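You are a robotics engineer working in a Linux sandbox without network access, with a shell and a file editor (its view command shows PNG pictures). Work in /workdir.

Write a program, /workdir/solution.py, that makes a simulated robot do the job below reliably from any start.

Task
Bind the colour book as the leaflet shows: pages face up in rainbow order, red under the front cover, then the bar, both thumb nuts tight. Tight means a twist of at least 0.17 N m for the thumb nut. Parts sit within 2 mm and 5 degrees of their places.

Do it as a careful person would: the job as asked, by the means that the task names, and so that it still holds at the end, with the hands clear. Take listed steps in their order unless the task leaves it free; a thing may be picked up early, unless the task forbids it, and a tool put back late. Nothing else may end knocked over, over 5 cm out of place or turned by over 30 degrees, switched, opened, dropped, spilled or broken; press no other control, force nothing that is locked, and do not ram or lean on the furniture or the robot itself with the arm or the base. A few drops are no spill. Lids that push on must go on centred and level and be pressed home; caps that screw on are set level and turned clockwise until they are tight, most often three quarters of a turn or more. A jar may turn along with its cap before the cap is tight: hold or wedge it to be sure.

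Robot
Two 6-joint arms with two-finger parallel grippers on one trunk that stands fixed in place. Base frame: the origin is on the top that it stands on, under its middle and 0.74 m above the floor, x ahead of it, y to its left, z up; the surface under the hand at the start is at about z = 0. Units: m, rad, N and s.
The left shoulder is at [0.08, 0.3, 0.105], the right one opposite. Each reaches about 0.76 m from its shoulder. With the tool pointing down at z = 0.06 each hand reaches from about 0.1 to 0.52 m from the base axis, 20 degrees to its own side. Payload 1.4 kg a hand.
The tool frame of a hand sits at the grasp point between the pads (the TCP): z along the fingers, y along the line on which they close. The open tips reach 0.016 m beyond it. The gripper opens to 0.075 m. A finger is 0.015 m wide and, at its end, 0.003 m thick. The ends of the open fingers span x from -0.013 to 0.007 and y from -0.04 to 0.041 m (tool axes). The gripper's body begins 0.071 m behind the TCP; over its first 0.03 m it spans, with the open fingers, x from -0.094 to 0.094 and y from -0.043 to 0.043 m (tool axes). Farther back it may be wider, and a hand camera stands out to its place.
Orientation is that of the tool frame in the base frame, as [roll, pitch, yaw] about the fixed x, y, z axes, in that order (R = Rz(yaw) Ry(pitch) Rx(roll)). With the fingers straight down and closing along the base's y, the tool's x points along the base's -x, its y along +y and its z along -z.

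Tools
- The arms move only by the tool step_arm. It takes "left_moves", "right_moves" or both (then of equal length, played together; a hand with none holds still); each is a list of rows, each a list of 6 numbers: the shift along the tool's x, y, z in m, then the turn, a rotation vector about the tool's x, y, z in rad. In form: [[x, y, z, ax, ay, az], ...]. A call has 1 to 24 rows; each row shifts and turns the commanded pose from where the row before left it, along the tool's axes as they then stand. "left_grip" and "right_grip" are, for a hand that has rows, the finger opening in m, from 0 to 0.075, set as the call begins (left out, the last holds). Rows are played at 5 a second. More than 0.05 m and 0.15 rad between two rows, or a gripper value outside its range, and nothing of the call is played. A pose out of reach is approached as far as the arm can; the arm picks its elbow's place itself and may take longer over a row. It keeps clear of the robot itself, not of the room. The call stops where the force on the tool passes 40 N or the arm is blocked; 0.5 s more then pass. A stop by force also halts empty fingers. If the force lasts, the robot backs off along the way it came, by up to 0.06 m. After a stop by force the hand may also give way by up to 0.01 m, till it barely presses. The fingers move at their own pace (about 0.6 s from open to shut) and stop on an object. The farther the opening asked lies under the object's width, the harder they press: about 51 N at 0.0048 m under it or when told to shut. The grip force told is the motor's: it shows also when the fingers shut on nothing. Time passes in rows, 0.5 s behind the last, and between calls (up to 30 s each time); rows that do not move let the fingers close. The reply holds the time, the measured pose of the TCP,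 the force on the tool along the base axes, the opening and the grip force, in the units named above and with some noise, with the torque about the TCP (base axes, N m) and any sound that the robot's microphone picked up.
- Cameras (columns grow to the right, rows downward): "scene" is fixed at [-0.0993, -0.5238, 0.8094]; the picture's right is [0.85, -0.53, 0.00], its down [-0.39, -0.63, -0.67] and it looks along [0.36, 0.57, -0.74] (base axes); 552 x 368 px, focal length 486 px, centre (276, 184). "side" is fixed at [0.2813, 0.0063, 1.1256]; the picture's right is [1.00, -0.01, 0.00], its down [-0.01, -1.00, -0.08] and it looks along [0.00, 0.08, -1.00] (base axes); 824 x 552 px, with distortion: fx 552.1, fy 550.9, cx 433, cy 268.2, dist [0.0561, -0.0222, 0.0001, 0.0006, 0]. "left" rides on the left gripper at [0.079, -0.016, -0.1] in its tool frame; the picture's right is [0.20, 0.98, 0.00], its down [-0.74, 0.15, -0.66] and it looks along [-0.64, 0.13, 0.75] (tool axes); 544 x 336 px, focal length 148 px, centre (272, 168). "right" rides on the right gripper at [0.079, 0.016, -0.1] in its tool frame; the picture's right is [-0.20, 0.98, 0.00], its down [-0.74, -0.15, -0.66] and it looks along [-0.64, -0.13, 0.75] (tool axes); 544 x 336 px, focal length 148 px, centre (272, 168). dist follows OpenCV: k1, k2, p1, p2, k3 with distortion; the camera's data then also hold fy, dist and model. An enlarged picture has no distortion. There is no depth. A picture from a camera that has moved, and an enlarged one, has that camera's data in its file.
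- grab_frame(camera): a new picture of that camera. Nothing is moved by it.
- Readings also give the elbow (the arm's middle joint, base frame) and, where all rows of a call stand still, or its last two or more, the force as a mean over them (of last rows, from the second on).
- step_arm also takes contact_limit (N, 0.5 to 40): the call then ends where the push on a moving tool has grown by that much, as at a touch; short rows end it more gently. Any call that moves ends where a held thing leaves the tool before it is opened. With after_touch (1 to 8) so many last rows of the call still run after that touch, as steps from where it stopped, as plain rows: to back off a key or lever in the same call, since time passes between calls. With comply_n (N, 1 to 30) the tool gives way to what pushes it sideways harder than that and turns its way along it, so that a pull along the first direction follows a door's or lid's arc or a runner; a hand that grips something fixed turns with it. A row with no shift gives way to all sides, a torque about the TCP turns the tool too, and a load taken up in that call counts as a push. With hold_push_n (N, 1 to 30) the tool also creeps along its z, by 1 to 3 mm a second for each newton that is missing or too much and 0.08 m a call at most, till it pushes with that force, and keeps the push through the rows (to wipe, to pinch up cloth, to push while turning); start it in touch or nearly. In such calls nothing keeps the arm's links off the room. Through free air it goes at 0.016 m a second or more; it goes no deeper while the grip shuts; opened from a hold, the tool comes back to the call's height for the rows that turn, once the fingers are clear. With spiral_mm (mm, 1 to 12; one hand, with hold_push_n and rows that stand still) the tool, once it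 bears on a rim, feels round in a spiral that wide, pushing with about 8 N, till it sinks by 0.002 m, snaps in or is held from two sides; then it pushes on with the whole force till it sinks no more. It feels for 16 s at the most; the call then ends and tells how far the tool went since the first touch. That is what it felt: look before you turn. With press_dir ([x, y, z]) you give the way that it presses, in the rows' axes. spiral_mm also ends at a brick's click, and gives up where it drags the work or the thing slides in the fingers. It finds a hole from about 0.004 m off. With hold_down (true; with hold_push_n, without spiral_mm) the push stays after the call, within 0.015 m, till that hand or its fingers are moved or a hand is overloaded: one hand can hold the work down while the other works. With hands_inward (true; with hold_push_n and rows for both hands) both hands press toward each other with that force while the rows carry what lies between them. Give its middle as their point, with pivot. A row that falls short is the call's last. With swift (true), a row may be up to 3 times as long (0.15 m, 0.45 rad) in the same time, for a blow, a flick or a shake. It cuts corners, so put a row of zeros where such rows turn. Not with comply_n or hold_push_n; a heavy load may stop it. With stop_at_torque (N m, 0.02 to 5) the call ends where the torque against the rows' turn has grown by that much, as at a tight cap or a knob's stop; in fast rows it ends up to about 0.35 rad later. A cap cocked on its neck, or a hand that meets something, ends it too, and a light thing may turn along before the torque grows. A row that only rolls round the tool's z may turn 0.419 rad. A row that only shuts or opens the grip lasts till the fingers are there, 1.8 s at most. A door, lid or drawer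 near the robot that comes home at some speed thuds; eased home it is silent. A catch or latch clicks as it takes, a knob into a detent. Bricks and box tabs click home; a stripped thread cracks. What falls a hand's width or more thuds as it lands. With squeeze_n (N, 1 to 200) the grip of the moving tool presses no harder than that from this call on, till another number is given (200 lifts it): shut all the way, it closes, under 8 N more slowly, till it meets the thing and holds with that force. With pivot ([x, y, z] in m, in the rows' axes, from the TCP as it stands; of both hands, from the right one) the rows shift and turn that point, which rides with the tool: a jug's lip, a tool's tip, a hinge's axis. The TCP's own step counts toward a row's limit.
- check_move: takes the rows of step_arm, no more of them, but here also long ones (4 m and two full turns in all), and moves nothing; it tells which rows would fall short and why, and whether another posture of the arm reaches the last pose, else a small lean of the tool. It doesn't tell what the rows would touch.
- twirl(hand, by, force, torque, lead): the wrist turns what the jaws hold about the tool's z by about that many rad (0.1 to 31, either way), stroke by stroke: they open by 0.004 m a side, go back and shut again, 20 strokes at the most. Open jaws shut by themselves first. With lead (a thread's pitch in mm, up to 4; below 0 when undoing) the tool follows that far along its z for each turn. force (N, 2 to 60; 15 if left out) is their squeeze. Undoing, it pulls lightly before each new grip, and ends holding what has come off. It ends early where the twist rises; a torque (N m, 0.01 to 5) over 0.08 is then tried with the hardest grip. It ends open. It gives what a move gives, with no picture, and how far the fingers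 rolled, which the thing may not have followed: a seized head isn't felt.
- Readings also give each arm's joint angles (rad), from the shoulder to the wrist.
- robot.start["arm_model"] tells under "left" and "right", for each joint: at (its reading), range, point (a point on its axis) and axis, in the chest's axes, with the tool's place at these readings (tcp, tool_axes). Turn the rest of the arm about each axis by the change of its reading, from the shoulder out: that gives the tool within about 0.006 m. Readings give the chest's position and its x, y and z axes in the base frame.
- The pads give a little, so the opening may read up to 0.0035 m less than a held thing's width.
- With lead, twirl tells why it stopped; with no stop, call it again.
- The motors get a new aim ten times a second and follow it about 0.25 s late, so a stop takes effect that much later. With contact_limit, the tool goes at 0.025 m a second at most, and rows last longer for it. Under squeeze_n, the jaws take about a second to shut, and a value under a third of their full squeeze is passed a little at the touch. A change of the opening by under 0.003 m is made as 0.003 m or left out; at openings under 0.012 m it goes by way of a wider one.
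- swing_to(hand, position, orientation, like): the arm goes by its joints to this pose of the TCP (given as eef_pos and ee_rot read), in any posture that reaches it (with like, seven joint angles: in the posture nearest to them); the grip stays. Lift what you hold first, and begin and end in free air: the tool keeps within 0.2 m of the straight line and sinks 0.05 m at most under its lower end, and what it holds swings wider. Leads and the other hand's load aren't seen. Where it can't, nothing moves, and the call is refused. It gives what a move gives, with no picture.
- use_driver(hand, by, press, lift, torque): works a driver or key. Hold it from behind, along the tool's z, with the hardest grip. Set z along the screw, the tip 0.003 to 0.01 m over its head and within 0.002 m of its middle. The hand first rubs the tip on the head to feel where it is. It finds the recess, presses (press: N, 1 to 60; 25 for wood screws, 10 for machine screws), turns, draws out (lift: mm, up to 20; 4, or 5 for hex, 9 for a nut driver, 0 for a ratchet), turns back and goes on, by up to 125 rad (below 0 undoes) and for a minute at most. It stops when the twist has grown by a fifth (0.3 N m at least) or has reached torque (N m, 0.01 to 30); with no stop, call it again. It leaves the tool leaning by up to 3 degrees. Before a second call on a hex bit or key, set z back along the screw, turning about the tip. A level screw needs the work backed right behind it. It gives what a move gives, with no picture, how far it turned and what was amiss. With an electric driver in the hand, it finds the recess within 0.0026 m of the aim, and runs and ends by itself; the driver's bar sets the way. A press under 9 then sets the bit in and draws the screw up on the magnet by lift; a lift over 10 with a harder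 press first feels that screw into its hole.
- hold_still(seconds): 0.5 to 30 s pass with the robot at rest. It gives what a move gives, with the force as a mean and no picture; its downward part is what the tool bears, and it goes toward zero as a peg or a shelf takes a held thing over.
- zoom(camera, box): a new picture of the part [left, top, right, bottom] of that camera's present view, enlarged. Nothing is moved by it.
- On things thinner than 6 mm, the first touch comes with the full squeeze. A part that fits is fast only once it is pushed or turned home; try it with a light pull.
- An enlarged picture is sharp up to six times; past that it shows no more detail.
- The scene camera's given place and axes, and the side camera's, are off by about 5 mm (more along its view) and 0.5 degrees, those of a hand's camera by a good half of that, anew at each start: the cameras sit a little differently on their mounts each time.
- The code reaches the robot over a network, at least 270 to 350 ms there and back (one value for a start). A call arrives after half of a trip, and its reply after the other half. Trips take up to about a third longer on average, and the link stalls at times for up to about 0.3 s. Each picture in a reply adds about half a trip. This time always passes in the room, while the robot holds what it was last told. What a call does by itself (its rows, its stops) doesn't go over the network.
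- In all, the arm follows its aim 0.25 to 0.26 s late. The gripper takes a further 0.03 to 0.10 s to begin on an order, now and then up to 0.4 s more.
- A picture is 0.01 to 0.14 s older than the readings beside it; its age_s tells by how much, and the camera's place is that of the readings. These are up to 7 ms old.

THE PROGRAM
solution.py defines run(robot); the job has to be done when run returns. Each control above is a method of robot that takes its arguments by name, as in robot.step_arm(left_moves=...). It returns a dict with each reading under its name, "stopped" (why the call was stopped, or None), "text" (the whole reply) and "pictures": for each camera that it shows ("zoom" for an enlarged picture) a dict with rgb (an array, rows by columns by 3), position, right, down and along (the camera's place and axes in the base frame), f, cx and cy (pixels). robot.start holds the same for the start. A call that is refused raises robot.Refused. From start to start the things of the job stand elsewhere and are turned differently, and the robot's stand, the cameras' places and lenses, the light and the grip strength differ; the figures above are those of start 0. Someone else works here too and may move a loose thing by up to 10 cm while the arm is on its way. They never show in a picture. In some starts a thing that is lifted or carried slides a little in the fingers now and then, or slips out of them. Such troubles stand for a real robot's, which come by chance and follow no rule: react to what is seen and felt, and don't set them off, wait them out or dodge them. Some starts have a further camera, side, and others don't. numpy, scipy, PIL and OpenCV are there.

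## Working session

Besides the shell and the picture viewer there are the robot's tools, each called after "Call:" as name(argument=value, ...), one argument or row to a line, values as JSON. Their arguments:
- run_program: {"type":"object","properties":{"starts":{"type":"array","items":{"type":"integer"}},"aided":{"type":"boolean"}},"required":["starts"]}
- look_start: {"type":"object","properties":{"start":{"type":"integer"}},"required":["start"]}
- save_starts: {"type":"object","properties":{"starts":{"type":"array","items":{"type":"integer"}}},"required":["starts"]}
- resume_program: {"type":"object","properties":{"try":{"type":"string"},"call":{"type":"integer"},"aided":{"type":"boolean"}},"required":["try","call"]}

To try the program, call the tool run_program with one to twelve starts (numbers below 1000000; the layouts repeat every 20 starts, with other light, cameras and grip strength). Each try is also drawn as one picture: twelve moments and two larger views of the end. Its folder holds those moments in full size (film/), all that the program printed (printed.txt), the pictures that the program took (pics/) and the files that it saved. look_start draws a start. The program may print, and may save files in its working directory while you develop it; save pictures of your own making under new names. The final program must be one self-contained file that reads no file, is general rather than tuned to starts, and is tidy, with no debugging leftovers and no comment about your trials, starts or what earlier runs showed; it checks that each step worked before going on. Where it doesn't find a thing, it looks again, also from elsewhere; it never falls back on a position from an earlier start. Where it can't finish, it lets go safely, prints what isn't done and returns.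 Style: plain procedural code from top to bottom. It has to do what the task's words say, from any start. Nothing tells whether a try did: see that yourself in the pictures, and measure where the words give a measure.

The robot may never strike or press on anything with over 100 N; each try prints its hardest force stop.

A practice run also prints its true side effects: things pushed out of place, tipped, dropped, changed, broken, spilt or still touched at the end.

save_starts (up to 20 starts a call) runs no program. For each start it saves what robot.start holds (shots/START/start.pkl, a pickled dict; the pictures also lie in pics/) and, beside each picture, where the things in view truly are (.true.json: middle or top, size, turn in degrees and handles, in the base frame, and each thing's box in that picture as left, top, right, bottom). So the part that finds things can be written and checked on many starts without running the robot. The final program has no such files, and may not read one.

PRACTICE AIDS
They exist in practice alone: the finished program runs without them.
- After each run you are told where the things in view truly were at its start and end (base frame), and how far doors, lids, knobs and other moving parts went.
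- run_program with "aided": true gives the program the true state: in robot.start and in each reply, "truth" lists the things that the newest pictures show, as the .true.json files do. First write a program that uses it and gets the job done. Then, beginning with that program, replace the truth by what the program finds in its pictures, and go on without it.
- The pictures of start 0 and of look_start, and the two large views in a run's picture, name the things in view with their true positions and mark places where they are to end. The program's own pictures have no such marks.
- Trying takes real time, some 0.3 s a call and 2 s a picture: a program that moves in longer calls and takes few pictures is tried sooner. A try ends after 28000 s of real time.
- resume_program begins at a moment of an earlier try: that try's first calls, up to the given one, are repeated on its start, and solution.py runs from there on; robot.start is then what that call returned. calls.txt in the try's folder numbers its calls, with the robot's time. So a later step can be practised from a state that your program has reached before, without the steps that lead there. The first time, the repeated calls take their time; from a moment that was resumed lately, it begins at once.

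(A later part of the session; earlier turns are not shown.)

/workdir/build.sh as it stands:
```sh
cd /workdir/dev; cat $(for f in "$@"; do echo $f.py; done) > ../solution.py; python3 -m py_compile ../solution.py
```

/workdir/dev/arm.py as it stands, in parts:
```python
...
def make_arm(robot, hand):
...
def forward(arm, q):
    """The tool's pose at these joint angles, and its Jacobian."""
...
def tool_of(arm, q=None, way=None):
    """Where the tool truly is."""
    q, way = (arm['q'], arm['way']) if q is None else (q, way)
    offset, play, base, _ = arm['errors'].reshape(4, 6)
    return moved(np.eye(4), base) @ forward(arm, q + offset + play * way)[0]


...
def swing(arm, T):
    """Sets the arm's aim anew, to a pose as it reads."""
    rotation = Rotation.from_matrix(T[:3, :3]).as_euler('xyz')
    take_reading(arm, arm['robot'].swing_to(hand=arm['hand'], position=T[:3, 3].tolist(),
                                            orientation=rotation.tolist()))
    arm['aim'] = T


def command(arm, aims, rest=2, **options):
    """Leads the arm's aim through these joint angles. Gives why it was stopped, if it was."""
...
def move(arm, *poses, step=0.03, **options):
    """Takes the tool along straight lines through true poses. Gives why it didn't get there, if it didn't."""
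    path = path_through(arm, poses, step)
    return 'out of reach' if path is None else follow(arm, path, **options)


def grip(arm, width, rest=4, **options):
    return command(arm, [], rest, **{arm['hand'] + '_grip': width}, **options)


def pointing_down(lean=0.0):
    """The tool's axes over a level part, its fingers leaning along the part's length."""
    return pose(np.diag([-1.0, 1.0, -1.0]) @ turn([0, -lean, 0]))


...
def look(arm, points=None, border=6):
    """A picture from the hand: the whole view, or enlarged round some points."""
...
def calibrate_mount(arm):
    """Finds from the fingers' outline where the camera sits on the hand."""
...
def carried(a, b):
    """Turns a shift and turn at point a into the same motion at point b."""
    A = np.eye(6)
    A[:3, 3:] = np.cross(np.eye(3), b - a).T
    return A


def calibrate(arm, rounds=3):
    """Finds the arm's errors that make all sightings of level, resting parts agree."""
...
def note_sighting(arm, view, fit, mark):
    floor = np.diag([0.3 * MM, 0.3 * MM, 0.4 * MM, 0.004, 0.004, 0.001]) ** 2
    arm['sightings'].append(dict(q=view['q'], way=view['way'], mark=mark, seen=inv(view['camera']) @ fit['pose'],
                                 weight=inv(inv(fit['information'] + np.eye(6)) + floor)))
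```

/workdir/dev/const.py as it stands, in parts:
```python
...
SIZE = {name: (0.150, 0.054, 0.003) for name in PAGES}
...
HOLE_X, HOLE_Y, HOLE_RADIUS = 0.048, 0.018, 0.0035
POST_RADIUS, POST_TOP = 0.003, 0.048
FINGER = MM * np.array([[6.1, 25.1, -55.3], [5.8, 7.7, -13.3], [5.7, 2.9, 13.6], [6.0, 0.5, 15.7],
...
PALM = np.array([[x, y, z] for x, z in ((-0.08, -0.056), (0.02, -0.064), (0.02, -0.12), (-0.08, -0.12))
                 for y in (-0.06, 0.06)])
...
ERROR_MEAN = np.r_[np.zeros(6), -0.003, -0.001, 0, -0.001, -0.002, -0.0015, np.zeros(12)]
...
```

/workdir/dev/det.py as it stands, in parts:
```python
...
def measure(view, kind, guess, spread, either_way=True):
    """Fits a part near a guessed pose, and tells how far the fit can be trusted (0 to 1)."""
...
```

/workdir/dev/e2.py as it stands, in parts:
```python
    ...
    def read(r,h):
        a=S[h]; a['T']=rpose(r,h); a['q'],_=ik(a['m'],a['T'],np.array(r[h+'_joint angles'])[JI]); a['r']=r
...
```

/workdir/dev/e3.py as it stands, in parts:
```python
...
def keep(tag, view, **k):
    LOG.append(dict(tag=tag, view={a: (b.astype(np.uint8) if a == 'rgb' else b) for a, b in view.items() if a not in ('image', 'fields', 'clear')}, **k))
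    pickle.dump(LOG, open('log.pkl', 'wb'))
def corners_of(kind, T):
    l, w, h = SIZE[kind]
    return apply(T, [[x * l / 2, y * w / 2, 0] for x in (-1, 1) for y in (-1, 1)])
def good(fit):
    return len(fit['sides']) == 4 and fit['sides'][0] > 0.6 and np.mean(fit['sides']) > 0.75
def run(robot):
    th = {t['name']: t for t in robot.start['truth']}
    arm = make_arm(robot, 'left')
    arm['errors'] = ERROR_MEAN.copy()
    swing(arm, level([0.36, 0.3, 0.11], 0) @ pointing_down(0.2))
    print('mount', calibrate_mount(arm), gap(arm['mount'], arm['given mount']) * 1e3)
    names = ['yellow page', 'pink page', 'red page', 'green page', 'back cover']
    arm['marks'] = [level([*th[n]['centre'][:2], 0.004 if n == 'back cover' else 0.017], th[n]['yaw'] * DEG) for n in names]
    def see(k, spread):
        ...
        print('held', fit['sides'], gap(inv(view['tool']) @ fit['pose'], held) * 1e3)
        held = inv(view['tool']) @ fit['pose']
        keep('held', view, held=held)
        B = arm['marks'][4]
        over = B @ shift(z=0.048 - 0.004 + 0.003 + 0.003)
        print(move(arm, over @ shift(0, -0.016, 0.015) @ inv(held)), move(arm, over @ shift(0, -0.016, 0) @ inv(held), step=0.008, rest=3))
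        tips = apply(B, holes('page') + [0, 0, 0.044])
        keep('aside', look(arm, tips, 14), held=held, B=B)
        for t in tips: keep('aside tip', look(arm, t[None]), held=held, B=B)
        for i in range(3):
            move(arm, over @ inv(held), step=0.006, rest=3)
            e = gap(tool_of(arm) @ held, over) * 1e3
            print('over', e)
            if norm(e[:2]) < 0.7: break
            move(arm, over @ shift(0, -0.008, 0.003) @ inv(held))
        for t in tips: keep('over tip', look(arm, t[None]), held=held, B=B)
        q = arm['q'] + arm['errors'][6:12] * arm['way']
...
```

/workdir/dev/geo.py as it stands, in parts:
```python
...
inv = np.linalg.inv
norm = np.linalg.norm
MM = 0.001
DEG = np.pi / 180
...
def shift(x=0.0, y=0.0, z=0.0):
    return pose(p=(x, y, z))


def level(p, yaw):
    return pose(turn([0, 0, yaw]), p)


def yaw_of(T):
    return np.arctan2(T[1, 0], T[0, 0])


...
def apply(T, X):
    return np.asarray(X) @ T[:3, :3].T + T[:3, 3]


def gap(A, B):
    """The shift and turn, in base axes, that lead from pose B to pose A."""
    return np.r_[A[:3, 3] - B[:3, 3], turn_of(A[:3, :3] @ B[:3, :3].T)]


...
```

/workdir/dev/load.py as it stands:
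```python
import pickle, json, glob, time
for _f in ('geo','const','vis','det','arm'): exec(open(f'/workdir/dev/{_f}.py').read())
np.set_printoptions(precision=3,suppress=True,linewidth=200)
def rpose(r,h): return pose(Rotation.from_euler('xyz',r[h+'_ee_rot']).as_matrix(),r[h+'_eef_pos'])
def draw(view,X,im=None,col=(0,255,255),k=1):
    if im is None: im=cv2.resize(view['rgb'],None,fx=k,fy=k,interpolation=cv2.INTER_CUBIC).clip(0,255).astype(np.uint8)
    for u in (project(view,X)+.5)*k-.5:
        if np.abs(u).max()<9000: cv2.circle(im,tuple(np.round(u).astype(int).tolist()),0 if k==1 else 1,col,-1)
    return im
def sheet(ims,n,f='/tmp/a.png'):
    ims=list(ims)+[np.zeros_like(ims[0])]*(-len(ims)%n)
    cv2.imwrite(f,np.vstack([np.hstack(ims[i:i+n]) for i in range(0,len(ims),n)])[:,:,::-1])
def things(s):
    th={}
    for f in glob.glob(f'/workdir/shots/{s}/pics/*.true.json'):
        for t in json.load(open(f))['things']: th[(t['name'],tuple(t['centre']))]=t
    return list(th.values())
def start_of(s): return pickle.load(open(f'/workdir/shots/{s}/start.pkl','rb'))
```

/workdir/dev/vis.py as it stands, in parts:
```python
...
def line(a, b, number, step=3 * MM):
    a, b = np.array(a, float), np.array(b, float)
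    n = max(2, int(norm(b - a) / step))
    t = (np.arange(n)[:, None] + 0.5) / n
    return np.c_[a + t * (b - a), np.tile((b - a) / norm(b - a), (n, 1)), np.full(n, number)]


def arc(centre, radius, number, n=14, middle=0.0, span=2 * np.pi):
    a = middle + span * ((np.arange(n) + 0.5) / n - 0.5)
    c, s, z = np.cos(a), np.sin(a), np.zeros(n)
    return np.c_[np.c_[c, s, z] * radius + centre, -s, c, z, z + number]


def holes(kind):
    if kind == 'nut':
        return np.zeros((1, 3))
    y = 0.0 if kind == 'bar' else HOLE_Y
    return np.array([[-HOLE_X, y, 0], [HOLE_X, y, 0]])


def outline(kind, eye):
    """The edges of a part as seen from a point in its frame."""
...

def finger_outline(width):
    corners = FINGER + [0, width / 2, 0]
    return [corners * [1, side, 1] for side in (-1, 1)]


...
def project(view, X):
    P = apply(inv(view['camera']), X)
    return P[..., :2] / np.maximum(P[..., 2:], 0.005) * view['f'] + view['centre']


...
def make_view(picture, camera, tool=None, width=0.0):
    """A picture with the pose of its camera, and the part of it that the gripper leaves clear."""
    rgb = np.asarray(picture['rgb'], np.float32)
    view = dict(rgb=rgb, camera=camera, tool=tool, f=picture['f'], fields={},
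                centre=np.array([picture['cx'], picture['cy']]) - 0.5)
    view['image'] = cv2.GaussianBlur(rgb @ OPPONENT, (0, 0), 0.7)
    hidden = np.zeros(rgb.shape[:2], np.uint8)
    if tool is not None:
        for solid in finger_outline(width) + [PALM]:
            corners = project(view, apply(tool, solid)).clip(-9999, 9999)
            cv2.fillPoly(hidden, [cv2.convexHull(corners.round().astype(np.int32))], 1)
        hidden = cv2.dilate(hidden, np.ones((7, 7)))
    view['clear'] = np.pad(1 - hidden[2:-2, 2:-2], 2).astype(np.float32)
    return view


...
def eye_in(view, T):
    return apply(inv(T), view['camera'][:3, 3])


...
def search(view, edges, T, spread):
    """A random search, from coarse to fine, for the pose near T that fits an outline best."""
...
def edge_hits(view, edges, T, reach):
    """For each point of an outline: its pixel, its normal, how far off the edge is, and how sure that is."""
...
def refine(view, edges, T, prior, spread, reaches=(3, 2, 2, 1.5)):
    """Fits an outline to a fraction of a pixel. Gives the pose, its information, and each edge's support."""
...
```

View /tmp/a.png

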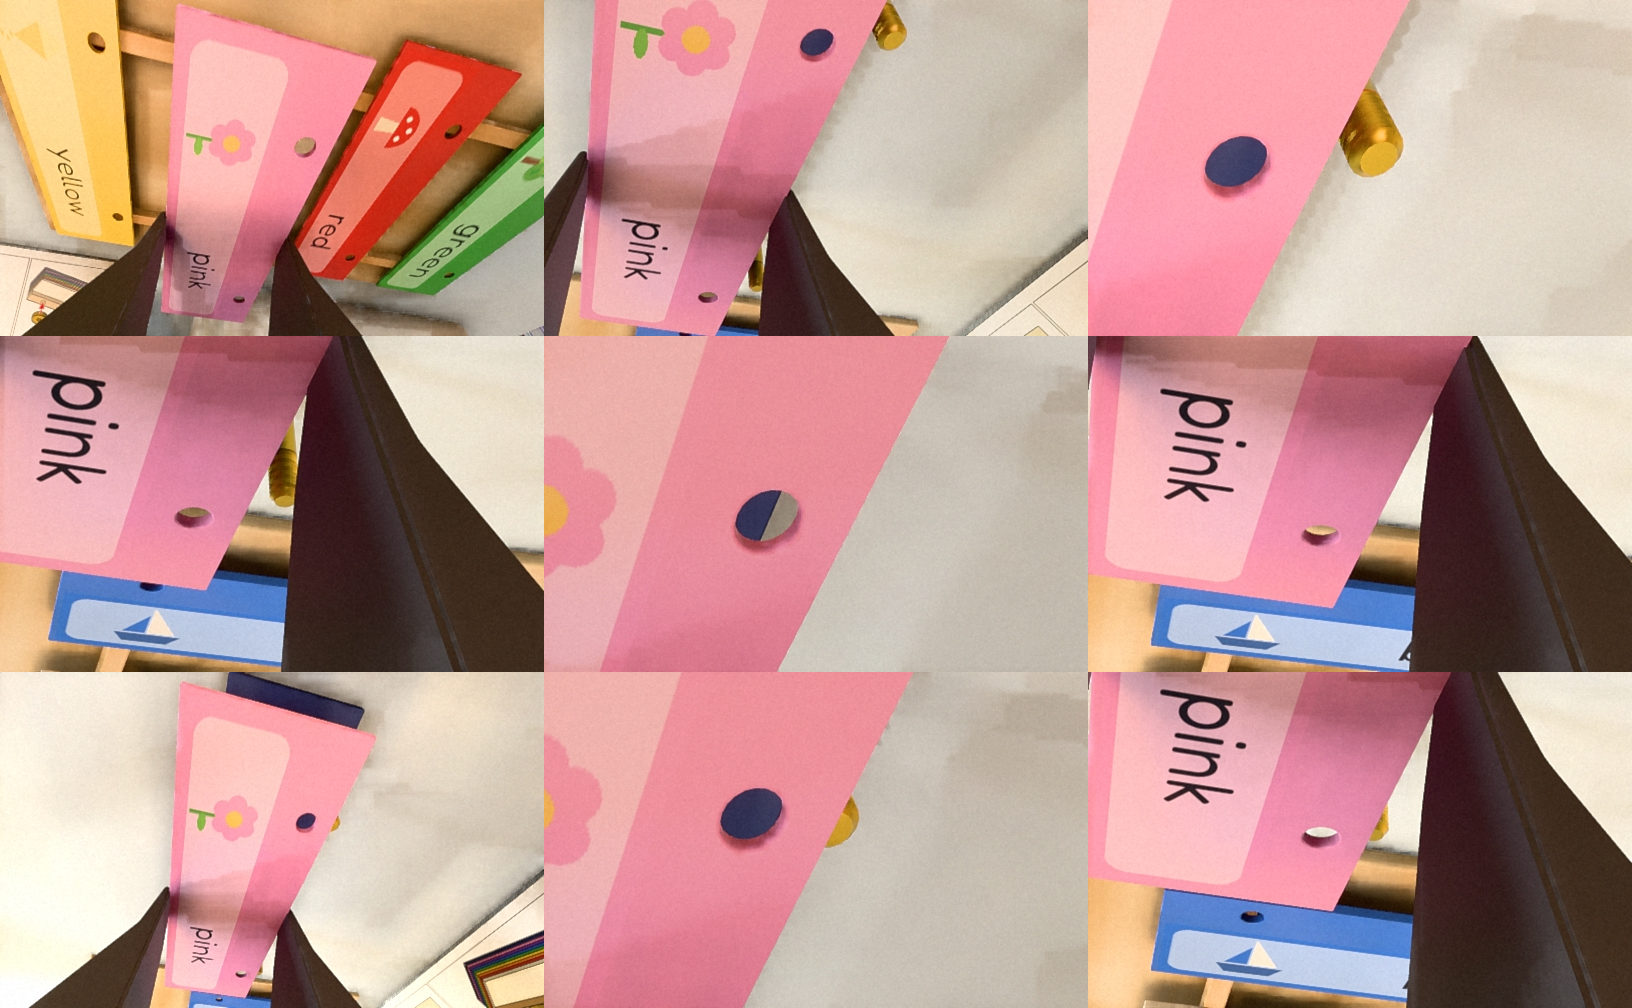

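```bash
cd /workdir; python3 - <<'E'
s=open('dev/vis.py').read()
s=s.replace('''def finger_outline(width):''','''def post_outline(eye, length=10 * MM):
    """The edges of the posts' tips, as seen from a point in the back cover's frame."""
    edges = []
    for i, foot in enumerate(holes('back cover')):
        tip = foot + [0, 0, POST_LENGTH]
        to_eye = eye - tip
        across = np.cross([0, 0, 1], to_eye) / norm(to_eye[:2]) * POST_RADIUS
        shoulder, away = tip - [0, 0, CHAMFER], np.arctan2(-to_eye[1], -to_eye[0])
        edges.append(arc(tip, POST_RADIUS - CHAMFER, 10 + i, 12))
        if norm(to_eye[:2]) < 0.8 * to_eye[2]:
            edges.append(arc(shoulder, POST_RADIUS, 12 + i, 10, away, np.pi))
        edges += [line(shoulder + across * side, shoulder + across * side - [0, 0, length], 14 + i, length / 8.5)
                  for side in (-1, 1)]
    return np.vstack(edges)


def box_of(kind, T):
    length, width, height = SIZE[kind]
    return apply(T, [[x * length / 2, y * width / 2, z] for x in (-1, 1) for y in (-1, 1) for z in (0, -height)])


def finger_outline(width):''')
s=s.replace('''    hidden = np.zeros(rgb.shape[:2], np.uint8)
    if tool is not None:
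        for solid in finger_outline(width) + [PALM]:
            corners = project(view, apply(tool, solid)).clip(-9999, 9999)
            cv2.fillPoly(hidden, [cv2.convexHull(corners.round().astype(np.int32))], 1)
        hidden = cv2.dilate(hidden, np.ones((7, 7)))
    view['clear'] = np.pad(1 - hidden[2:-2, 2:-2], 2).astype(np.float32)
    return view
''','''    view['clear'] = np.pad(np.ones(np.subtract(rgb.shape[:2], 4), np.float32), 2)
    return view if tool is None else without(view, [apply(tool, solid) for solid in finger_outline(width) + [PALM]])


def without(view, solids, margin=3):
    """The same view, less what some convex solids hide."""
    hidden = np.zeros(view['clear'].shape, np.uint8)
    for solid in solids:
        corners = project(view, solid).clip(-9999, 9999).round().astype(np.int32)
        cv2.fillPoly(hidden, [cv2.convexHull(corners)], 1)
    hidden = cv2.dilate(hidden, np.ones((2 * margin + 1, 2 * margin + 1)))
    return dict(view, clear=view['clear'] * (1 - hidden), fields={})
''')
open('dev/vis.py','w').write(s)
s=open('dev/const.py').read()
s=s.replace("POST_RADIUS, POST_TOP = 0.003, 0.048","POST_RADIUS, POST_LENGTH, CHAMFER = 0.003, 0.044, 0.0009")
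open('dev/const.py','w').write(s)
E
cat >> dev/load.py <<'E'
def review(e,width=0.053):
    v=e['view']; p=dict(rgb=v['rgb'],f=v['f'],cx=v['centre'][0]+.5,cy=v['centre'][1]+.5)
    return make_view(p,v['camera'],v['tool'],e.get('width',width))
def crop(im,u,w,h):
    u=np.round(u).astype(int); im=np.pad(im,((h,h),(w,w),(0,0))); u=np.clip(u,0,[im.shape[1]-2*w,im.shape[0]-2*h])
    return im[u[1]:u[1]+2*h,u[0]:u[0]+2*w]
E
cat > /tmp/t.py <<'E'
exec(open('/workdir/dev/load.py').read())
ims=[]
for s in (0,3,8):
    L=pickle.load(open(f'runs/007_start{s}/log.pkl','rb'))
    A=[e for e in L if e['tag'].startswith('aside')]
    for i,e in enumerate(A):
        v=review(e); P=v['tool']@e['held']
        if i==0:
            ed=outline('page',eye_in(v,P)); P2,_,sup=refine(v,ed,P,P,[.001]*3+[.01]*3); print('page',gap(P2,P)*1e3)
        v2=without(v,[box_of('page',P)],2); B=e['B']
        ed=post_outline(eye_in(v2,B)); sp=[.002,.002,.0005,.003,.003,.02]
        T=search(v2,ed,B,sp); T,info,sup=refine(v2,ed,T,B,sp)
        tips=holes('page')+[0,0,POST_LENGTH]
        print(s,i,(apply(inv(B)@T,tips)-tips).ravel()*1e3,{k:round(float(x),2) for k,x in sup.items()})
        k=4 if i==0 else 2
        im=draw(v,apply(T,ed[:,:3]),k=k,col=(0,0,255))
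        for j in ((0,1) if i==0 else (i-1,)): ims.append(crop(im,project(v,apply(T,tips[j]))*k,130,130))
sheet(ims,4)
E
python3 /tmp/t.py
```

```text
page [-0.049  0.061 -0.064 -2.764 -1.503 -0.393]
0 0 [-1.529  1.505 -0.014 -1.531  2.234  0.083] {10: 0.4, 11: 0.79, 12: 0.4, 14: 0.91}
0 1 [-1.579  1.53  -0.318 -1.58   1.067 -0.222] {10: 0.23, 12: 0.99, 14: 0.99}
0 2 [-1.065  1.312 -0.04  -1.07   2.29  -0.045] {11: 0.98}
page [-0.014  0.056 -0.082 -3.83  -2.727  0.135]
3 0 [-2.288 -0.     0.073 -2.291  0.672  0.18 ] {10: 0.32, 11: 0.86, 12: 0.5, 14: 0.88}
3 1 [-2.365  0.018 -0.203 -2.365  0.275 -0.114] {10: 0.29, 12: 0.8, 14: 0.89}
3 2 [-1.615  0.4   -0.167 -1.617  0.965 -0.18 ] {11: 0.7, 15: 0.89}
page [ 0.009 -0.02  -0.295 -4.171 -5.291 -0.093]
8 0 [-1.865  1.471 -0.056 -1.87   2.467 -0.032] {10: 0.3, 11: 0.92, 12: 0.59, 14: 0.72}
8 1 [-1.891  1.568 -0.119 -1.892  1.211 -0.053] {10: 0.35, 12: 0.69, 14: 0.66}
8 2 [-1.712  1.341 -0.079 -1.718  2.473 -0.075] {11: 0.93}
```

View /tmp/a.png

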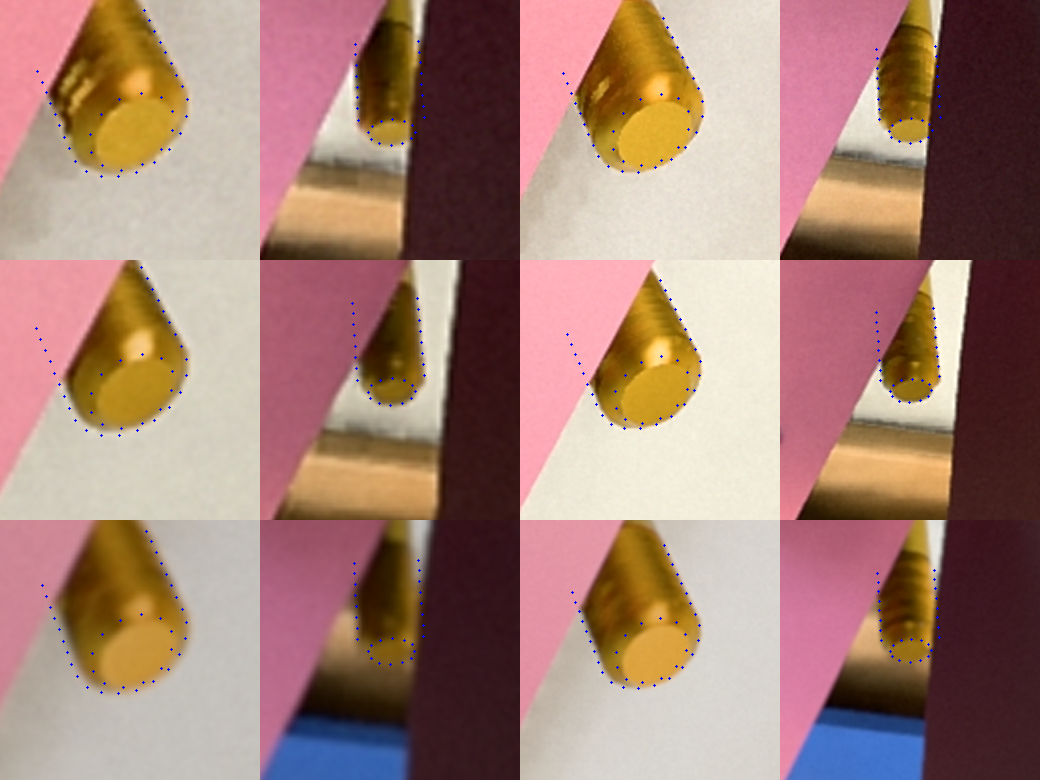

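```bash
cd /workdir; python3 - <<'E'
s=open('dev/vis.py').read()
s=s.replace("arc(tip, POST_RADIUS - CHAMFER, 10 + i, 12)","arc(tip, TIP_RADIUS, 10 + i, 12)")
s=s.replace("if norm(to_eye[:2]) < 0.8 * to_eye[2]:\n            edges.append(arc(shoulder, POST_RADIUS, 12 + i, 10, away, np.pi))","""steep = (POST_RADIUS - TIP_RADIUS) * to_eye[2] / (CHAMFER * norm(to_eye[:2]))
        hidden = np.arccos(min(1.0, steep))
        edges += [arc(shoulder, POST_RADIUS, 12 + i, 5 if hidden < 0.8 else 2, away + side * (hidden + np.pi / 2) / 2,
                      np.pi / 2 - hidden) for side in (-1, 1)]""")
open('dev/vis.py','w').write(s)
s=open('dev/const.py').read()
s=s.replace("POST_RADIUS, POST_LENGTH, CHAMFER = 0.003, 0.044, 0.0009","POST_RADIUS, POST_LENGTH, TIP_RADIUS, CHAMFER = 0.003, 0.044, 0.0021, 0.0015")
open('dev/const.py','w').write(s)
E
cat > /tmp/t.py <<'E'
exec(open('/workdir/dev/load.py').read())
import itertools
V=[]
for s in (0,3,8):
    L=pickle.load(open(f'runs/007_start{s}/log.pkl','rb'))
    for e in [e for e in L if e['tag']=='aside tip']:
        v=review(e); v2=without(v,[box_of('page',v['tool']@e['held'])],2); B=e['B']
        ed=post_outline(eye_in(v2,B)); sp=[.002,.002,.0005,.003,.003,.02]
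        V.append((v2,search(v2,ed,B,sp),B))
R=[]
for POST_RADIUS,TIP_RADIUS,CHAMFER in itertools.product((.00285,.0029,.00295,.003),(.0018,.0019,.002,.0021),(.001,.00125,.0015,.00175,.002)):
    c=0
    for v,T,B in V:
        ed=post_outline(eye_in(v,B)); T,_,sup=refine(v,ed,T,B,sp)
        uv,n,o,w,cl=edge_hits(v,ed,T,3); c+=(w*np.minimum(o**2,4)).sum()/w.sum()
    R.append((c/6,POST_RADIUS,TIP_RADIUS,CHAMFER))
print(np.array(sorted(R)[:5])*[1,1e3,1e3,1e3])
E
python3 /tmp/t.py
```

```text
[[0.137 2.9   2.    1.5  ]
 [0.142 2.95  2.    1.5  ]
 [0.164 2.95  2.    1.75 ]
 [0.191 3.    2.    1.75 ]
 [0.208 3.    2.    1.5  ]]
```

```bash
cd /workdir; sed -i 's/POST_RADIUS, POST_LENGTH, TIP_RADIUS, CHAMFER = 0.003, 0.044, 0.0021, 0.0015/POST_RADIUS, POST_LENGTH, TIP_RADIUS, CHAMFER = 0.00295, 0.044, 0.002, 0.0015/' dev/const.py
python3 - <<'E'
s=open('dev/arm.py').read()
s=s.replace("""            arm['aim'] = T
    rows +=""","""            arm['aim'] = T
        arm['aims'] = q
    rows +=""")
s=s.replace('''def grip(arm,''','''def nudge(arm, change):
    """Turns single joints by a little: each backs off and comes again from the side it came from before."""
    way, goal = np.where(arm['way'] < 0, -1.0, 1.0), arm['q'] + change
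    joints, side = np.flatnonzero(change), (way > 0).astype(int)
    ahead, behind = goal + arm['lag'][side, range(6)], goal + arm['lag'][1 - side, range(6)] - way * RUN_UP
    aims = [behind] * 2 + [ahead - way * RUN_UP * share for share in (1, 0.6, 0.25, 0)]
    stopped = command(arm, [np.where(change != 0, q, arm['aims']) for q in aims])
    arm['way'] = np.where(change != 0, way, arm['way'])
    arm['lag'][side[joints], joints] += 0.7 * (goal - arm['q'])[joints].clip(-0.01, 0.01)
    return stopped


def grip(arm,''')
open('dev/arm.py','w').write(s)
s=open('dev/e3.py').read()
head=s[:s.index('def run(robot)')]
open('dev/e4.py','w').write(head+'''
RUN_UP = 0.02
def misfit(arm, held, book):
    """How far the holes would miss the tips if the shoulder lowered them now; and how the joints change that."""
    tool = tool_of(arm)
    J = forward(arm, arm['q'])[1]
    centres, tips = apply(tool @ held, holes('page') - [0, 0, 0.003]), apply(book, holes('page') + [0, 0, POST_LENGTH])
    Js = [(carried(tool[:3, 3], c) @ J)[:3] for c in centres]
    drop = np.mean((tips - centres)[:, 2]) / np.mean([K[2, 1] for K in Js])
    Js2 = [K[:2] - np.outer(K[:2, 1], np.mean([L[2] for L in Js], 0)) / np.mean([L[2, 1] for L in Js]) for K in Js]
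    return np.array([(t - c - K[:, 1] * drop)[:2] for t, c, K in zip(tips, centres, Js)]), np.vstack(Js2), drop
def run(robot):
    th = {t['name']: t for t in robot.start['truth']}
    arm = make_arm(robot, 'left')
    arm['errors'] = ERROR_MEAN.copy()
    swing(arm, level([0.36, 0.3, 0.11], 0) @ pointing_down(0.2))
    calibrate_mount(arm)
    names = ['yellow page', 'pink page', 'red page', 'green page', 'back cover']
    arm['marks'] = [level([*th[n]['centre'][:2], 0.004 if n == 'back cover' else 0.017], th[n]['yaw'] * DEG) for n in names]
    def see(k, spread):
        view = look(arm, corners_of('page', arm['marks'][k]), 14)
        fit = measure(view, names[k], arm['marks'][k], spread, False)
        if good(fit):
            note_sighting(arm, view, fit, k); calibrate(arm, 5)
        return view, fit
    for k, dyaw, z, lean in ((1, 0, .06, .17), (2, -0.9, .08, .1), (3, 0, .06, .17), (1, 0.6, .08, .1), (0, -1, .07, 0), (4, 0.8, .09, 0), (4, 0, .08, .17)):
        r = move(arm, arm['marks'][k] @ level([0, 0, z], dyaw) @ pointing_down(lean))
        if r: print(r); continue
        see(k, [.006, .006, .004, .03, .03, .05])
        view = look(arm)
        for j in range(5):
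            if j != k and abs(arm['marks'][j][1, 3] - arm['marks'][k][1, 3]) < 0.18:
                fit = measure(view, names[j], arm['marks'][j], [.005, .005, .003, .02, .02, .04], False)
                if good(fit): note_sighting(arm, view, fit, j)
        calibrate(arm, 5)
    print(len(arm['sightings']), (arm['errors'] * 1e3).round())
    top = 0.004
    B = arm['marks'][4]
    for k, lean, bias in ((1, 0.17, (0, 0)), (0, 0.0, (0, 0.0007)), (2, 0.17, (0.0012, 0)), (3, 0.17, (0, -0.0018))):
        G = shift(0, 0, 0.0105) @ pointing_down(lean)
        move(arm, arm['marks'][k] @ shift(z=0.06) @ G, arm['marks'][k] @ shift(z=0.035) @ G)
        view, fit = see(k, [.003, .003, .002, .02, .02, .03])
        P = level(fit['pose'][:3, 3], yaw_of(fit['pose']))
        move(arm, P @ G, step=0.012, left_grip=0.068)
        grip(arm, 0.0, squeeze_n=25)
        held = inv(tool_of(arm)) @ P
        move(arm, P @ shift(z=0.05) @ G, step=0.02)
        over = shift(z=POST_LENGTH + 0.003 + 0.003)
        move(arm, B @ over @ shift(0, -0.015, 0.015) @ inv(held), B @ over @ shift(0, -0.015, 0) @ inv(held), step=0.02, rest=3)
        view = look(arm, corners_of('page', tool_of(arm) @ held))
        fit = measure(view, 'page', view['tool'] @ held, [.003, .003, .002, .04, .04, .04], False)
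        held = inv(view['tool']) @ fit['pose']
        v2 = without(view, [box_of('page', fit['pose'])], 2)
        ed = post_outline(eye_in(v2, B)); sp = [.003, .003, .0007, .004, .004, .02]
        T, info, sup = refine(v2, ed, search(v2, ed, B, sp), B, sp)
        print('posts', gap(T, B) * 1e3, {a: round(float(b), 1) for a, b in sup.items()})
        keep('aside', view, held=held, B=T)
        B = T
        aimed = B @ shift(*bias)
        move(arm, aimed @ over @ inv(held), step=0.006, rest=3)
        out = []
        for i in range(7):
            miss, J, drop = misfit(arm, held, aimed)
            out.append(norm(miss, axis=1).max() * 1e3)
            if out[-1] < 0.35: break
            dq = np.linalg.lstsq(J[:, 3:], miss.ravel(), rcond=None)[0]
            dq[np.abs(dq) * np.abs(J[:, 3:]).max(0) < 0.15 * MM] = 0
            nudge(arm, np.r_[0, 0, 0, dq])
        print('nudges', np.array(out), 'drop', round(drop * 1e3))
        tips = apply(B, holes('page') + [0, 0, POST_LENGTH])
        keep('over', look(arm, corners_of('page', tool_of(arm) @ held), 12), held=held, B=B)
        keep('over tip', look(arm, tips[:1]), held=held, B=B)
        J = forward(arm, arm['q'])[1]
        q0, a0 = arm['q'], arm['aims'].copy()
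        a0[1] = q0[1] + arm['lag'][1, 1]
        e2 = np.eye(6)[1]
        total = drop - 0.007 / J[2, 1]
        command(arm, [a0 + e2 * total * s for s in (0.2, 0.4, 0.6, 0.8, 1)], 3); arm['way'][1] = 1
        view = look(arm, corners_of('page', tool_of(arm) @ held), 12)
        fit = measure(view, 'page', view['tool'] @ held, [.003, .003, .002, .04, .04, .04], False)
        print('down', (arm['q'] - q0) * 1e3, round(total * 1e3), 'z', round((tool_of(arm) @ held)[2, 3] * 1e3, 1), 'slip', (gap(inv(view['tool']) @ fit['pose'], held) * 1e3).round(1))
        keep('down', view, held=held, B=B)
        keep('down tip', look(arm, tips[:1]), held=held, B=B)
        if (tool_of(arm) @ held)[2, 3] > 0.0485:
            print('not in'); break
        top += 0.003
        B = B @ inv(shift(*bias)) @ shift(*bias)
        goal = level([*B[:2, 3], top + 0.003], yaw_of(B))
        move(arm, goal @ inv(held), step=0.008, learn=False)
        print('low', (gap(tool_of(arm) @ held, goal) * 1e3).round(1), arm['reply']['left_ft_force'])
        keep('low', look(arm, corners_of('page', goal), 12), held=held, B=B)
        grip(arm, 0.075)
        move(arm, goal @ shift(z=0.06) @ inv(held))
        view = look(arm, corners_of('page', goal), 14)
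        fit = measure(view, 'page', B @ shift(z=top - 0.004), [.003, .003, .002, .02, .02, .03], False)
        print('placed', (gap(fit['pose'], B) * 1e3).round(1))
        keep('placed', view, held=held, B=B)
        B = level([*fit['pose'][:2, 3], 0.004], yaw_of(fit['pose']))
''')
E
sh build.sh geo const vis det arm e4
```

```text
(no output)
```

Call:
run_program(
  starts=[0,3],
  aided=true,
)

```text
start 0: the program ran to its end; ended at 200 s after 112 calls; force stops 0; side effects: cb green is still touched; picture: runs/008_start0/film.png
truly, at the start (base frame, m): back cover middle [0.335, 0.102, 0.024], turned -90.0 degrees; pink page middle [0.381, 0.325, 0.016], turned 2.0 degrees; purple page middle [0.39, -0.311, 0.016], turned 0.0 degrees; blue page middle [0.39, -0.059, 0.016], turned 0.0 degrees; green page middle [0.376, 0.493, 0.016], turned 2.0 degrees; yellow page middle [0.383, 0.241, 0.016], turned 2.0 degrees; orange page middle [0.39, -0.227, 0.016], turned 0.0 degrees; red page middle [0.378, 0.409, 0.016], turned 2.0 degrees; front cover middle [0.39, -0.143, 0.016], turned 0.0 degrees; binding bar middle [0.256, 0.313, 0.01], turned -88.0 degrees; thumb nut middle [0.249, -0.084, 0.012], turned 60.0 degrees; thumb nut middle [0.265, -0.145, 0.012], turned 180.0 degrees; left page board middle [0.34, 0.366, 0.007], turned -88.0 degrees; right page board middle [0.35, -0.185, 0.007], turned -90.0 degrees; colour book leaflet middle [0.599, 0.067, 0.133], turned -88.0 degrees; washing basket middle [0.608, 0.48, 0.03], turned -90.0 degrees
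truly, at the end (base frame, m): back cover middle [0.332, 0.104, 0.024], turned -90.0 degrees; pink page middle [0.332, 0.104, 0.007], turned -90.0 degrees; purple page middle [0.39, -0.311, 0.016], turned 0.0 degrees; blue page middle [0.39, -0.059, 0.016], turned 0.0 degrees; green page middle [0.332, 0.101, 0.05], turned -90.0 degrees; yellow page middle [0.332, 0.104, 0.01], turned -90.0 degrees; orange page middle [0.39, -0.227, 0.016], turned 0.0 degrees; red page middle [0.333, 0.104, 0.031], turned -90.0 degrees; front cover middle [0.39, -0.143, 0.016], turned 0.0 degrees; binding bar middle [0.256, 0.313, 0.01], turned -88.0 degrees; thumb nut middle [0.249, -0.084, 0.012], turned 60.0 degrees; thumb nut middle [0.265, -0.145, 0.012], turned 180.0 degrees; right page board middle [0.35, -0.185, 0.007], turned -90.0 degrees; colour book leaflet middle [0.599, 0.067, 0.133], turned -88.0 degrees; left page board middle [0.34, 0.366, 0.007], turned -88.0 degrees
12 [ -1.  33.  -3.  10.  14.  35.  -5.  -2.   0.  -1.  -0.  -2.   1.   0.   1.  -1. -14.  -4.  -2.  -0.   0.   5.  -9.  -1.]
posts [ 1.37  0.71  0.12 -0.33  0.05  1.03] {10: 0.7, 11: 0.8, 12: 1.0}
nudges [1.89 0.98 1.44 0.21] drop 8
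down [ 1.36 29.91 -1.11  3.95 -3.55  0.52] 30 z 44.3 slip [ 0.  -0.   0.  -1.7 -5.8  1.8]
low [-1.9  0.5 26.3 -4.9 -9.8 -2.2] [-2.6, -0.4, 21.3]
placed [ -0.5   0.7   5.  -12.   -5.6  -4.6]
posts [-0.5  -1.52  0.26 -0.88 -0.04  2.91] {10: 1.0, 11: 1.0, 12: 0.9, 14: 0.5}
nudges [0.59 1.44 1.06 0.73 1.81 1.42 0.7 ] drop 10
down [-0.44 32.57  1.77 -0.   -0.56 -1.69] 32 z 44.5 slip [-0.  -0.   0.1 10.1  1.4  1. ]
low [-0.4  2.  -0.4  6.9  7.2  4.5] [6.5, -3.1, -0.3]
placed [-0.6  2.4  7.1  6.9  1.   3.7]
posts [0. 0. 0. 0. 0. 0.] {}
nudges [0.9  0.41 0.4  0.71 1.63 1.03 2.58] drop 9
down [-0.2  32.42 -1.47 -0.09 -4.05 -1.98] 31 z 44.5 slip [-0.  -0.1 -0.1 -6.9 -5.9  1.5]
low [ -1.2   0.2  21.   -4.8 -10.   -0.7] [2.7, -2.9, 12.4]
placed [ 5.  -0.2 14.9 -6.   0.  -2.6]
posts [-3.   -3.67  0.04  0.21 -0.21  4.87] {12: 0.8, 13: 1.0}
nudges [3.21 2.99 1.19 1.56 0.34] drop 4
down [ 0.77 10.59 -3.11  2.37 -2.36 -0.82] 26 z 50.1 slip [ -0.   -0.    0.   -0.  -17.3   0. ]
not in

start 3: the program ran to its end; ended at 70 s after 43 calls; force stops 0; side effects: cb pink is still touched; picture: runs/008_start3/film.png
truly, at the start (base frame, m): back cover middle [0.337, 0.001, 0.024], turned -90.0 degrees; pink page middle [0.354, 0.223, 0.016], turned 1.0 degrees; purple page middle [0.39, -0.411, 0.016], turned 0.0 degrees; blue page middle [0.39, -0.159, 0.016], turned 0.0 degrees; green page middle [0.349, 0.391, 0.016], turned 1.0 degrees; yellow page middle [0.356, 0.139, 0.016], turned 1.0 degrees; orange page middle [0.39, -0.327, 0.016], turned 0.0 degrees; red page middle [0.351, 0.307, 0.016], turned 1.0 degrees; front cover middle [0.39, -0.243, 0.016], turned 0.0 degrees; binding bar middle [0.229, 0.212, 0.01], turned -89.0 degrees; thumb nut middle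 [0.265, -0.175, 0.012], turned 180.0 degrees; thumb nut middle [0.265, -0.245, 0.012], turned 180.0 degrees; right page board middle [0.35, -0.285, 0.007], turned -90.0 degrees; left page board middle [0.313, 0.264, 0.007], turned -89.0 degrees; blue t-shirt middle [0.611, 0.389, 0.036], its own corners (two of the hem, then the upper outer ends) [[0.532, 0.385, 0.005], [0.604, 0.393, 0.005], [0.66, 0.291, 0.005], [0.556, 0.466, 0.005]], the middle of its top edge [0.695, 0.367, 0.009], 21% lying open; washing basket middle [0.608, 0.38, 0.03], turned -90.0 degrees
truly, at the end (base frame, m): back cover middle [0.337, 0.001, 0.024], turned -90.0 degrees; pink page middle [0.337, 0.002, 0.048], turned -90.0 degrees; purple page middle [0.39, -0.411, 0.016], turned 0.0 degrees; blue page middle [0.39, -0.159, 0.016], turned 0.0 degrees; green page middle [0.349, 0.391, 0.016], turned 1.0 degrees; yellow page middle [0.356, 0.139, 0.016], turned 1.0 degrees; orange page middle [0.39, -0.327, 0.016], turned 0.0 degrees; red page middle [0.351, 0.307, 0.016], turned 1.0 degrees; front cover middle [0.39, -0.243, 0.016], turned 0.0 degrees; binding bar middle [0.229, 0.212, 0.01], turned -89.0 degrees; thumb nut middle [0.265, -0.175, 0.012], turned 180.0 degrees; thumb nut middle [0.265, -0.245, 0.012], turned 180.0 degrees; right page board middle [0.35, -0.285, 0.007], turned -90.0 degrees; colour book leaflet middle [0.592, -0.047, 0.133], turned -91.0 degrees; left page board middle [0.313, 0.264, 0.007], turned -89.0 degrees
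12 [ 12.  33.   3.  11.  42. -33.  -6.  -3.  -0.  -1.  -0.  -1.   0.  -1.   5.  -4.  -7. -11.  -2.   0.   0.  -0. -10.   1.]
posts [-0.08  0.92  0.2  -0.96  0.02 -1.21] {10: 0.8, 11: 0.8, 12: 1.0, 14: 1.0}
nudges [0.91 2.22 0.59 1.23 0.6  1.49 1.65] drop 13
down [ 0.74 19.75  1.37  1.48 -2.19 -0.04] 31 z 49.1 slip [ 0.  -0.  -0.   3.1 -1.6  0.5]
not in
```

```bash
cd /workdir; cat > /tmp/t.py <<'E'
exec(open('/workdir/dev/load.py').read())
L=pickle.load(open(f'runs/008_start0/log.pkl','rb'))
print([e['tag'] for e in L])
ims=[e['view']['rgb'] for e in L if e['tag'] in('aside','over tip','low','placed')][:12]
sheet(ims,4)
E
python3 /tmp/t.py
```

```text
['aside', 'over', 'over tip', 'down', 'down tip', 'low', 'placed', 'aside', 'over', 'over tip', 'down', 'down tip', 'low', 'placed', 'aside', 'over', 'over tip', 'down', 'down tip', 'low', 'placed', 'aside', 'over', 'over tip', 'down', 'down tip']
```

View /tmp/a.png

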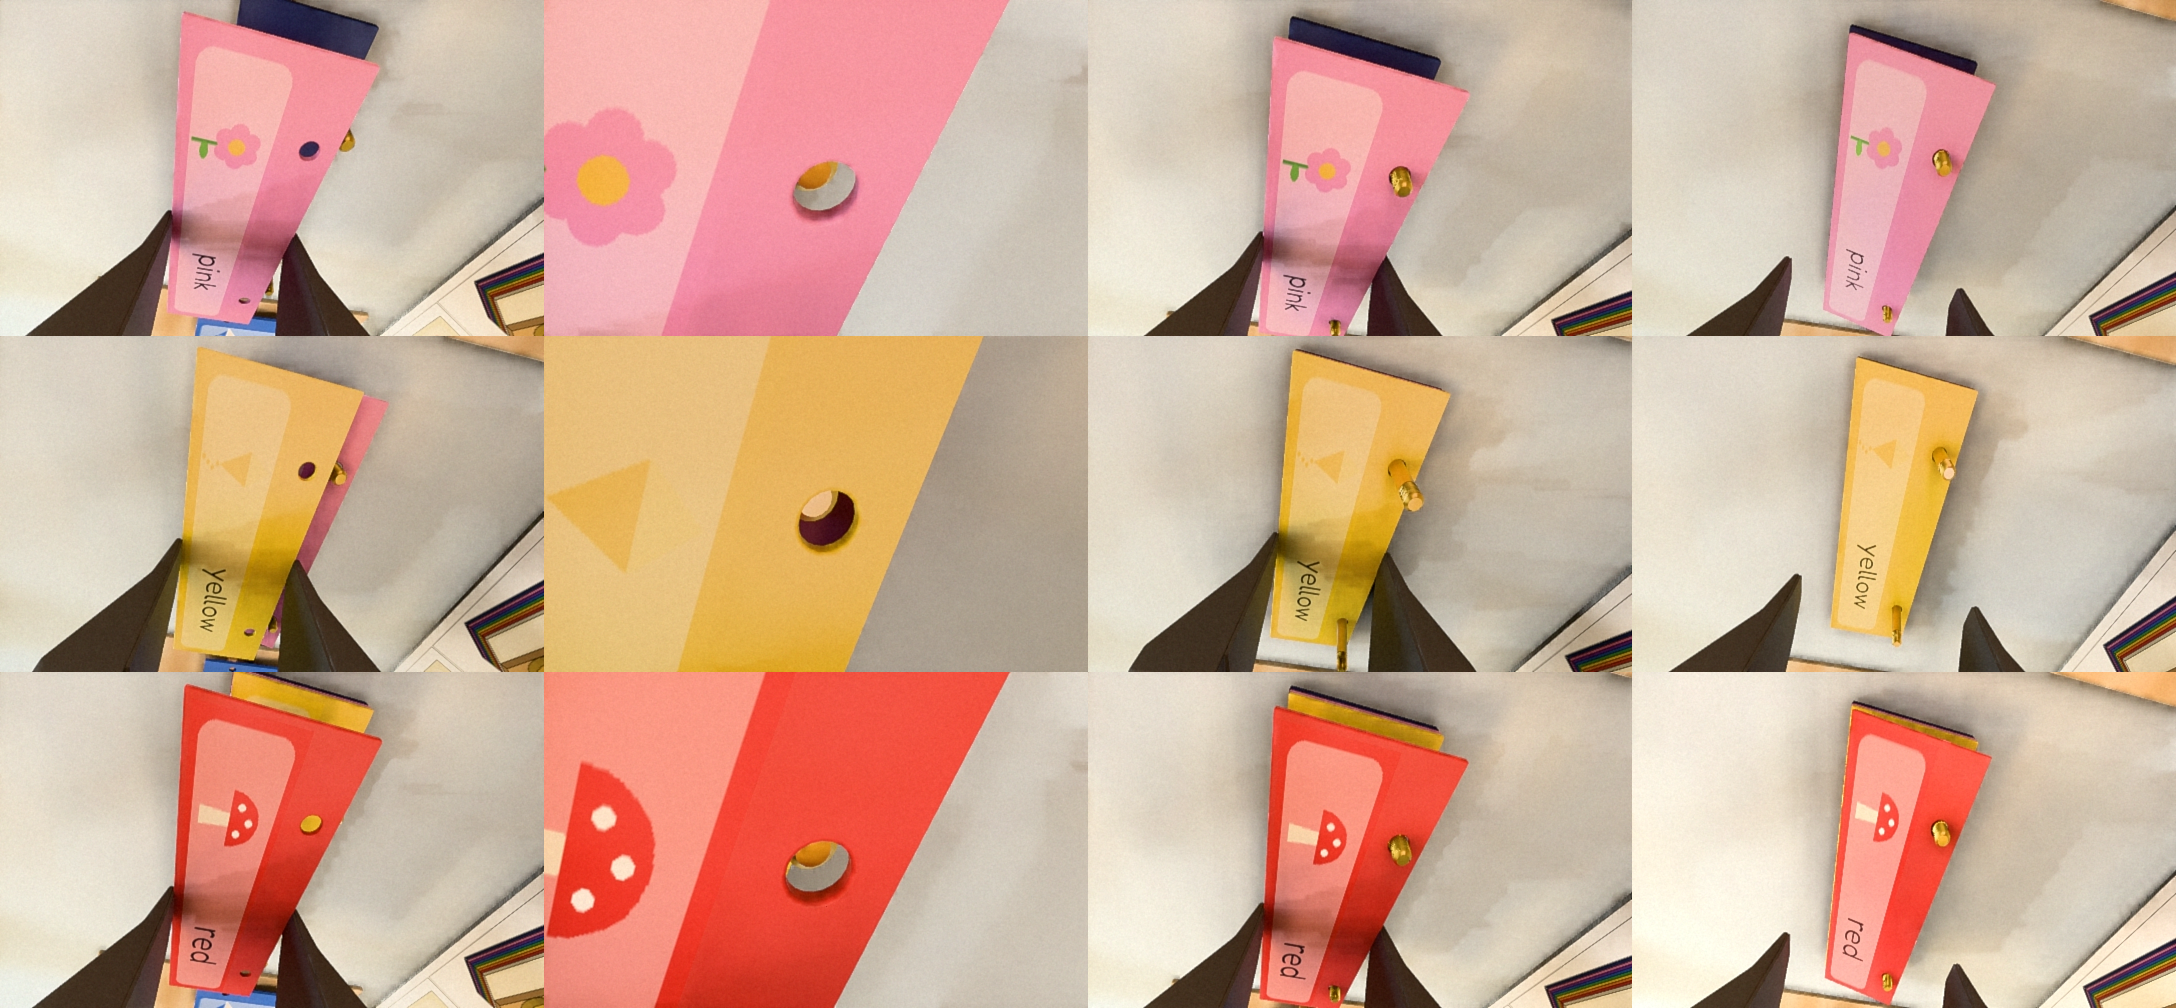

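```bash
cd /workdir; cat > dev/e5.py <<'E'


np.set_printoptions(precision=1, suppress=True, linewidth=200)
def run(robot):
    arm = make_arm(robot, 'left')
    T = level([0.335, 0.08, 0.075], -1.57) @ pointing_down(0.17)
    swing(arm, level([0.36, 0.3, 0.11], 0) @ pointing_down(0.2))
    move(arm, T @ shift(z=-0.03), T)
    q0 = arm['q'].copy(); mid = q0 + arm['lag'].mean(0); half = (arm['lag'][1] - arm['lag'][0]) / 2
    rng = np.random.default_rng(0)
    m = np.array([1, 0, 0, 1, 1, 1])
    prof = dict(a=[(-1, -20)] * 2 + [(1, -20), (1, -12), (1, -5), (1, 0)],
                slow=[(-1, -15)] * 2 + [(1, -x) for x in (15, 12, 10, 8, 6, 4, 2, 0)],
                step=[(-1, -20)] * 3 + [(1, 0)],
                big=[(-1, -40)] * 3 + [(1, -20), (1, 0)],
                ramp=[(-1, -30)] * 2 + [(1, -30), (1, -20), (1, -10), (1, 0)],
                osc=[(s, s * x) for x in (16, 10, 5, 2, 0, -3) for s in (-1, -1, 1, 1)][:21] + [(0, 0)])
    for name, p in prof.items():
        E = []
        for i in range(8):
            g = rng.uniform(-0.006, 0.006, 6) * m
            command(arm, [mid + g + m * (s * half + x * 1e-3) for s, x in p], 2)
            E.append((arm['q'] - q0 - g) * 1e3)
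        E = np.array(E)
        print(name, 'mean', E.mean(0)[[0, 3, 4, 5]], 'sd', E.std(0))
        if name in ('a', 'step'): print(E[:, 3], E[:, 4])
E
sh build.sh geo const vis det arm e5
```

```text
(no output)
```

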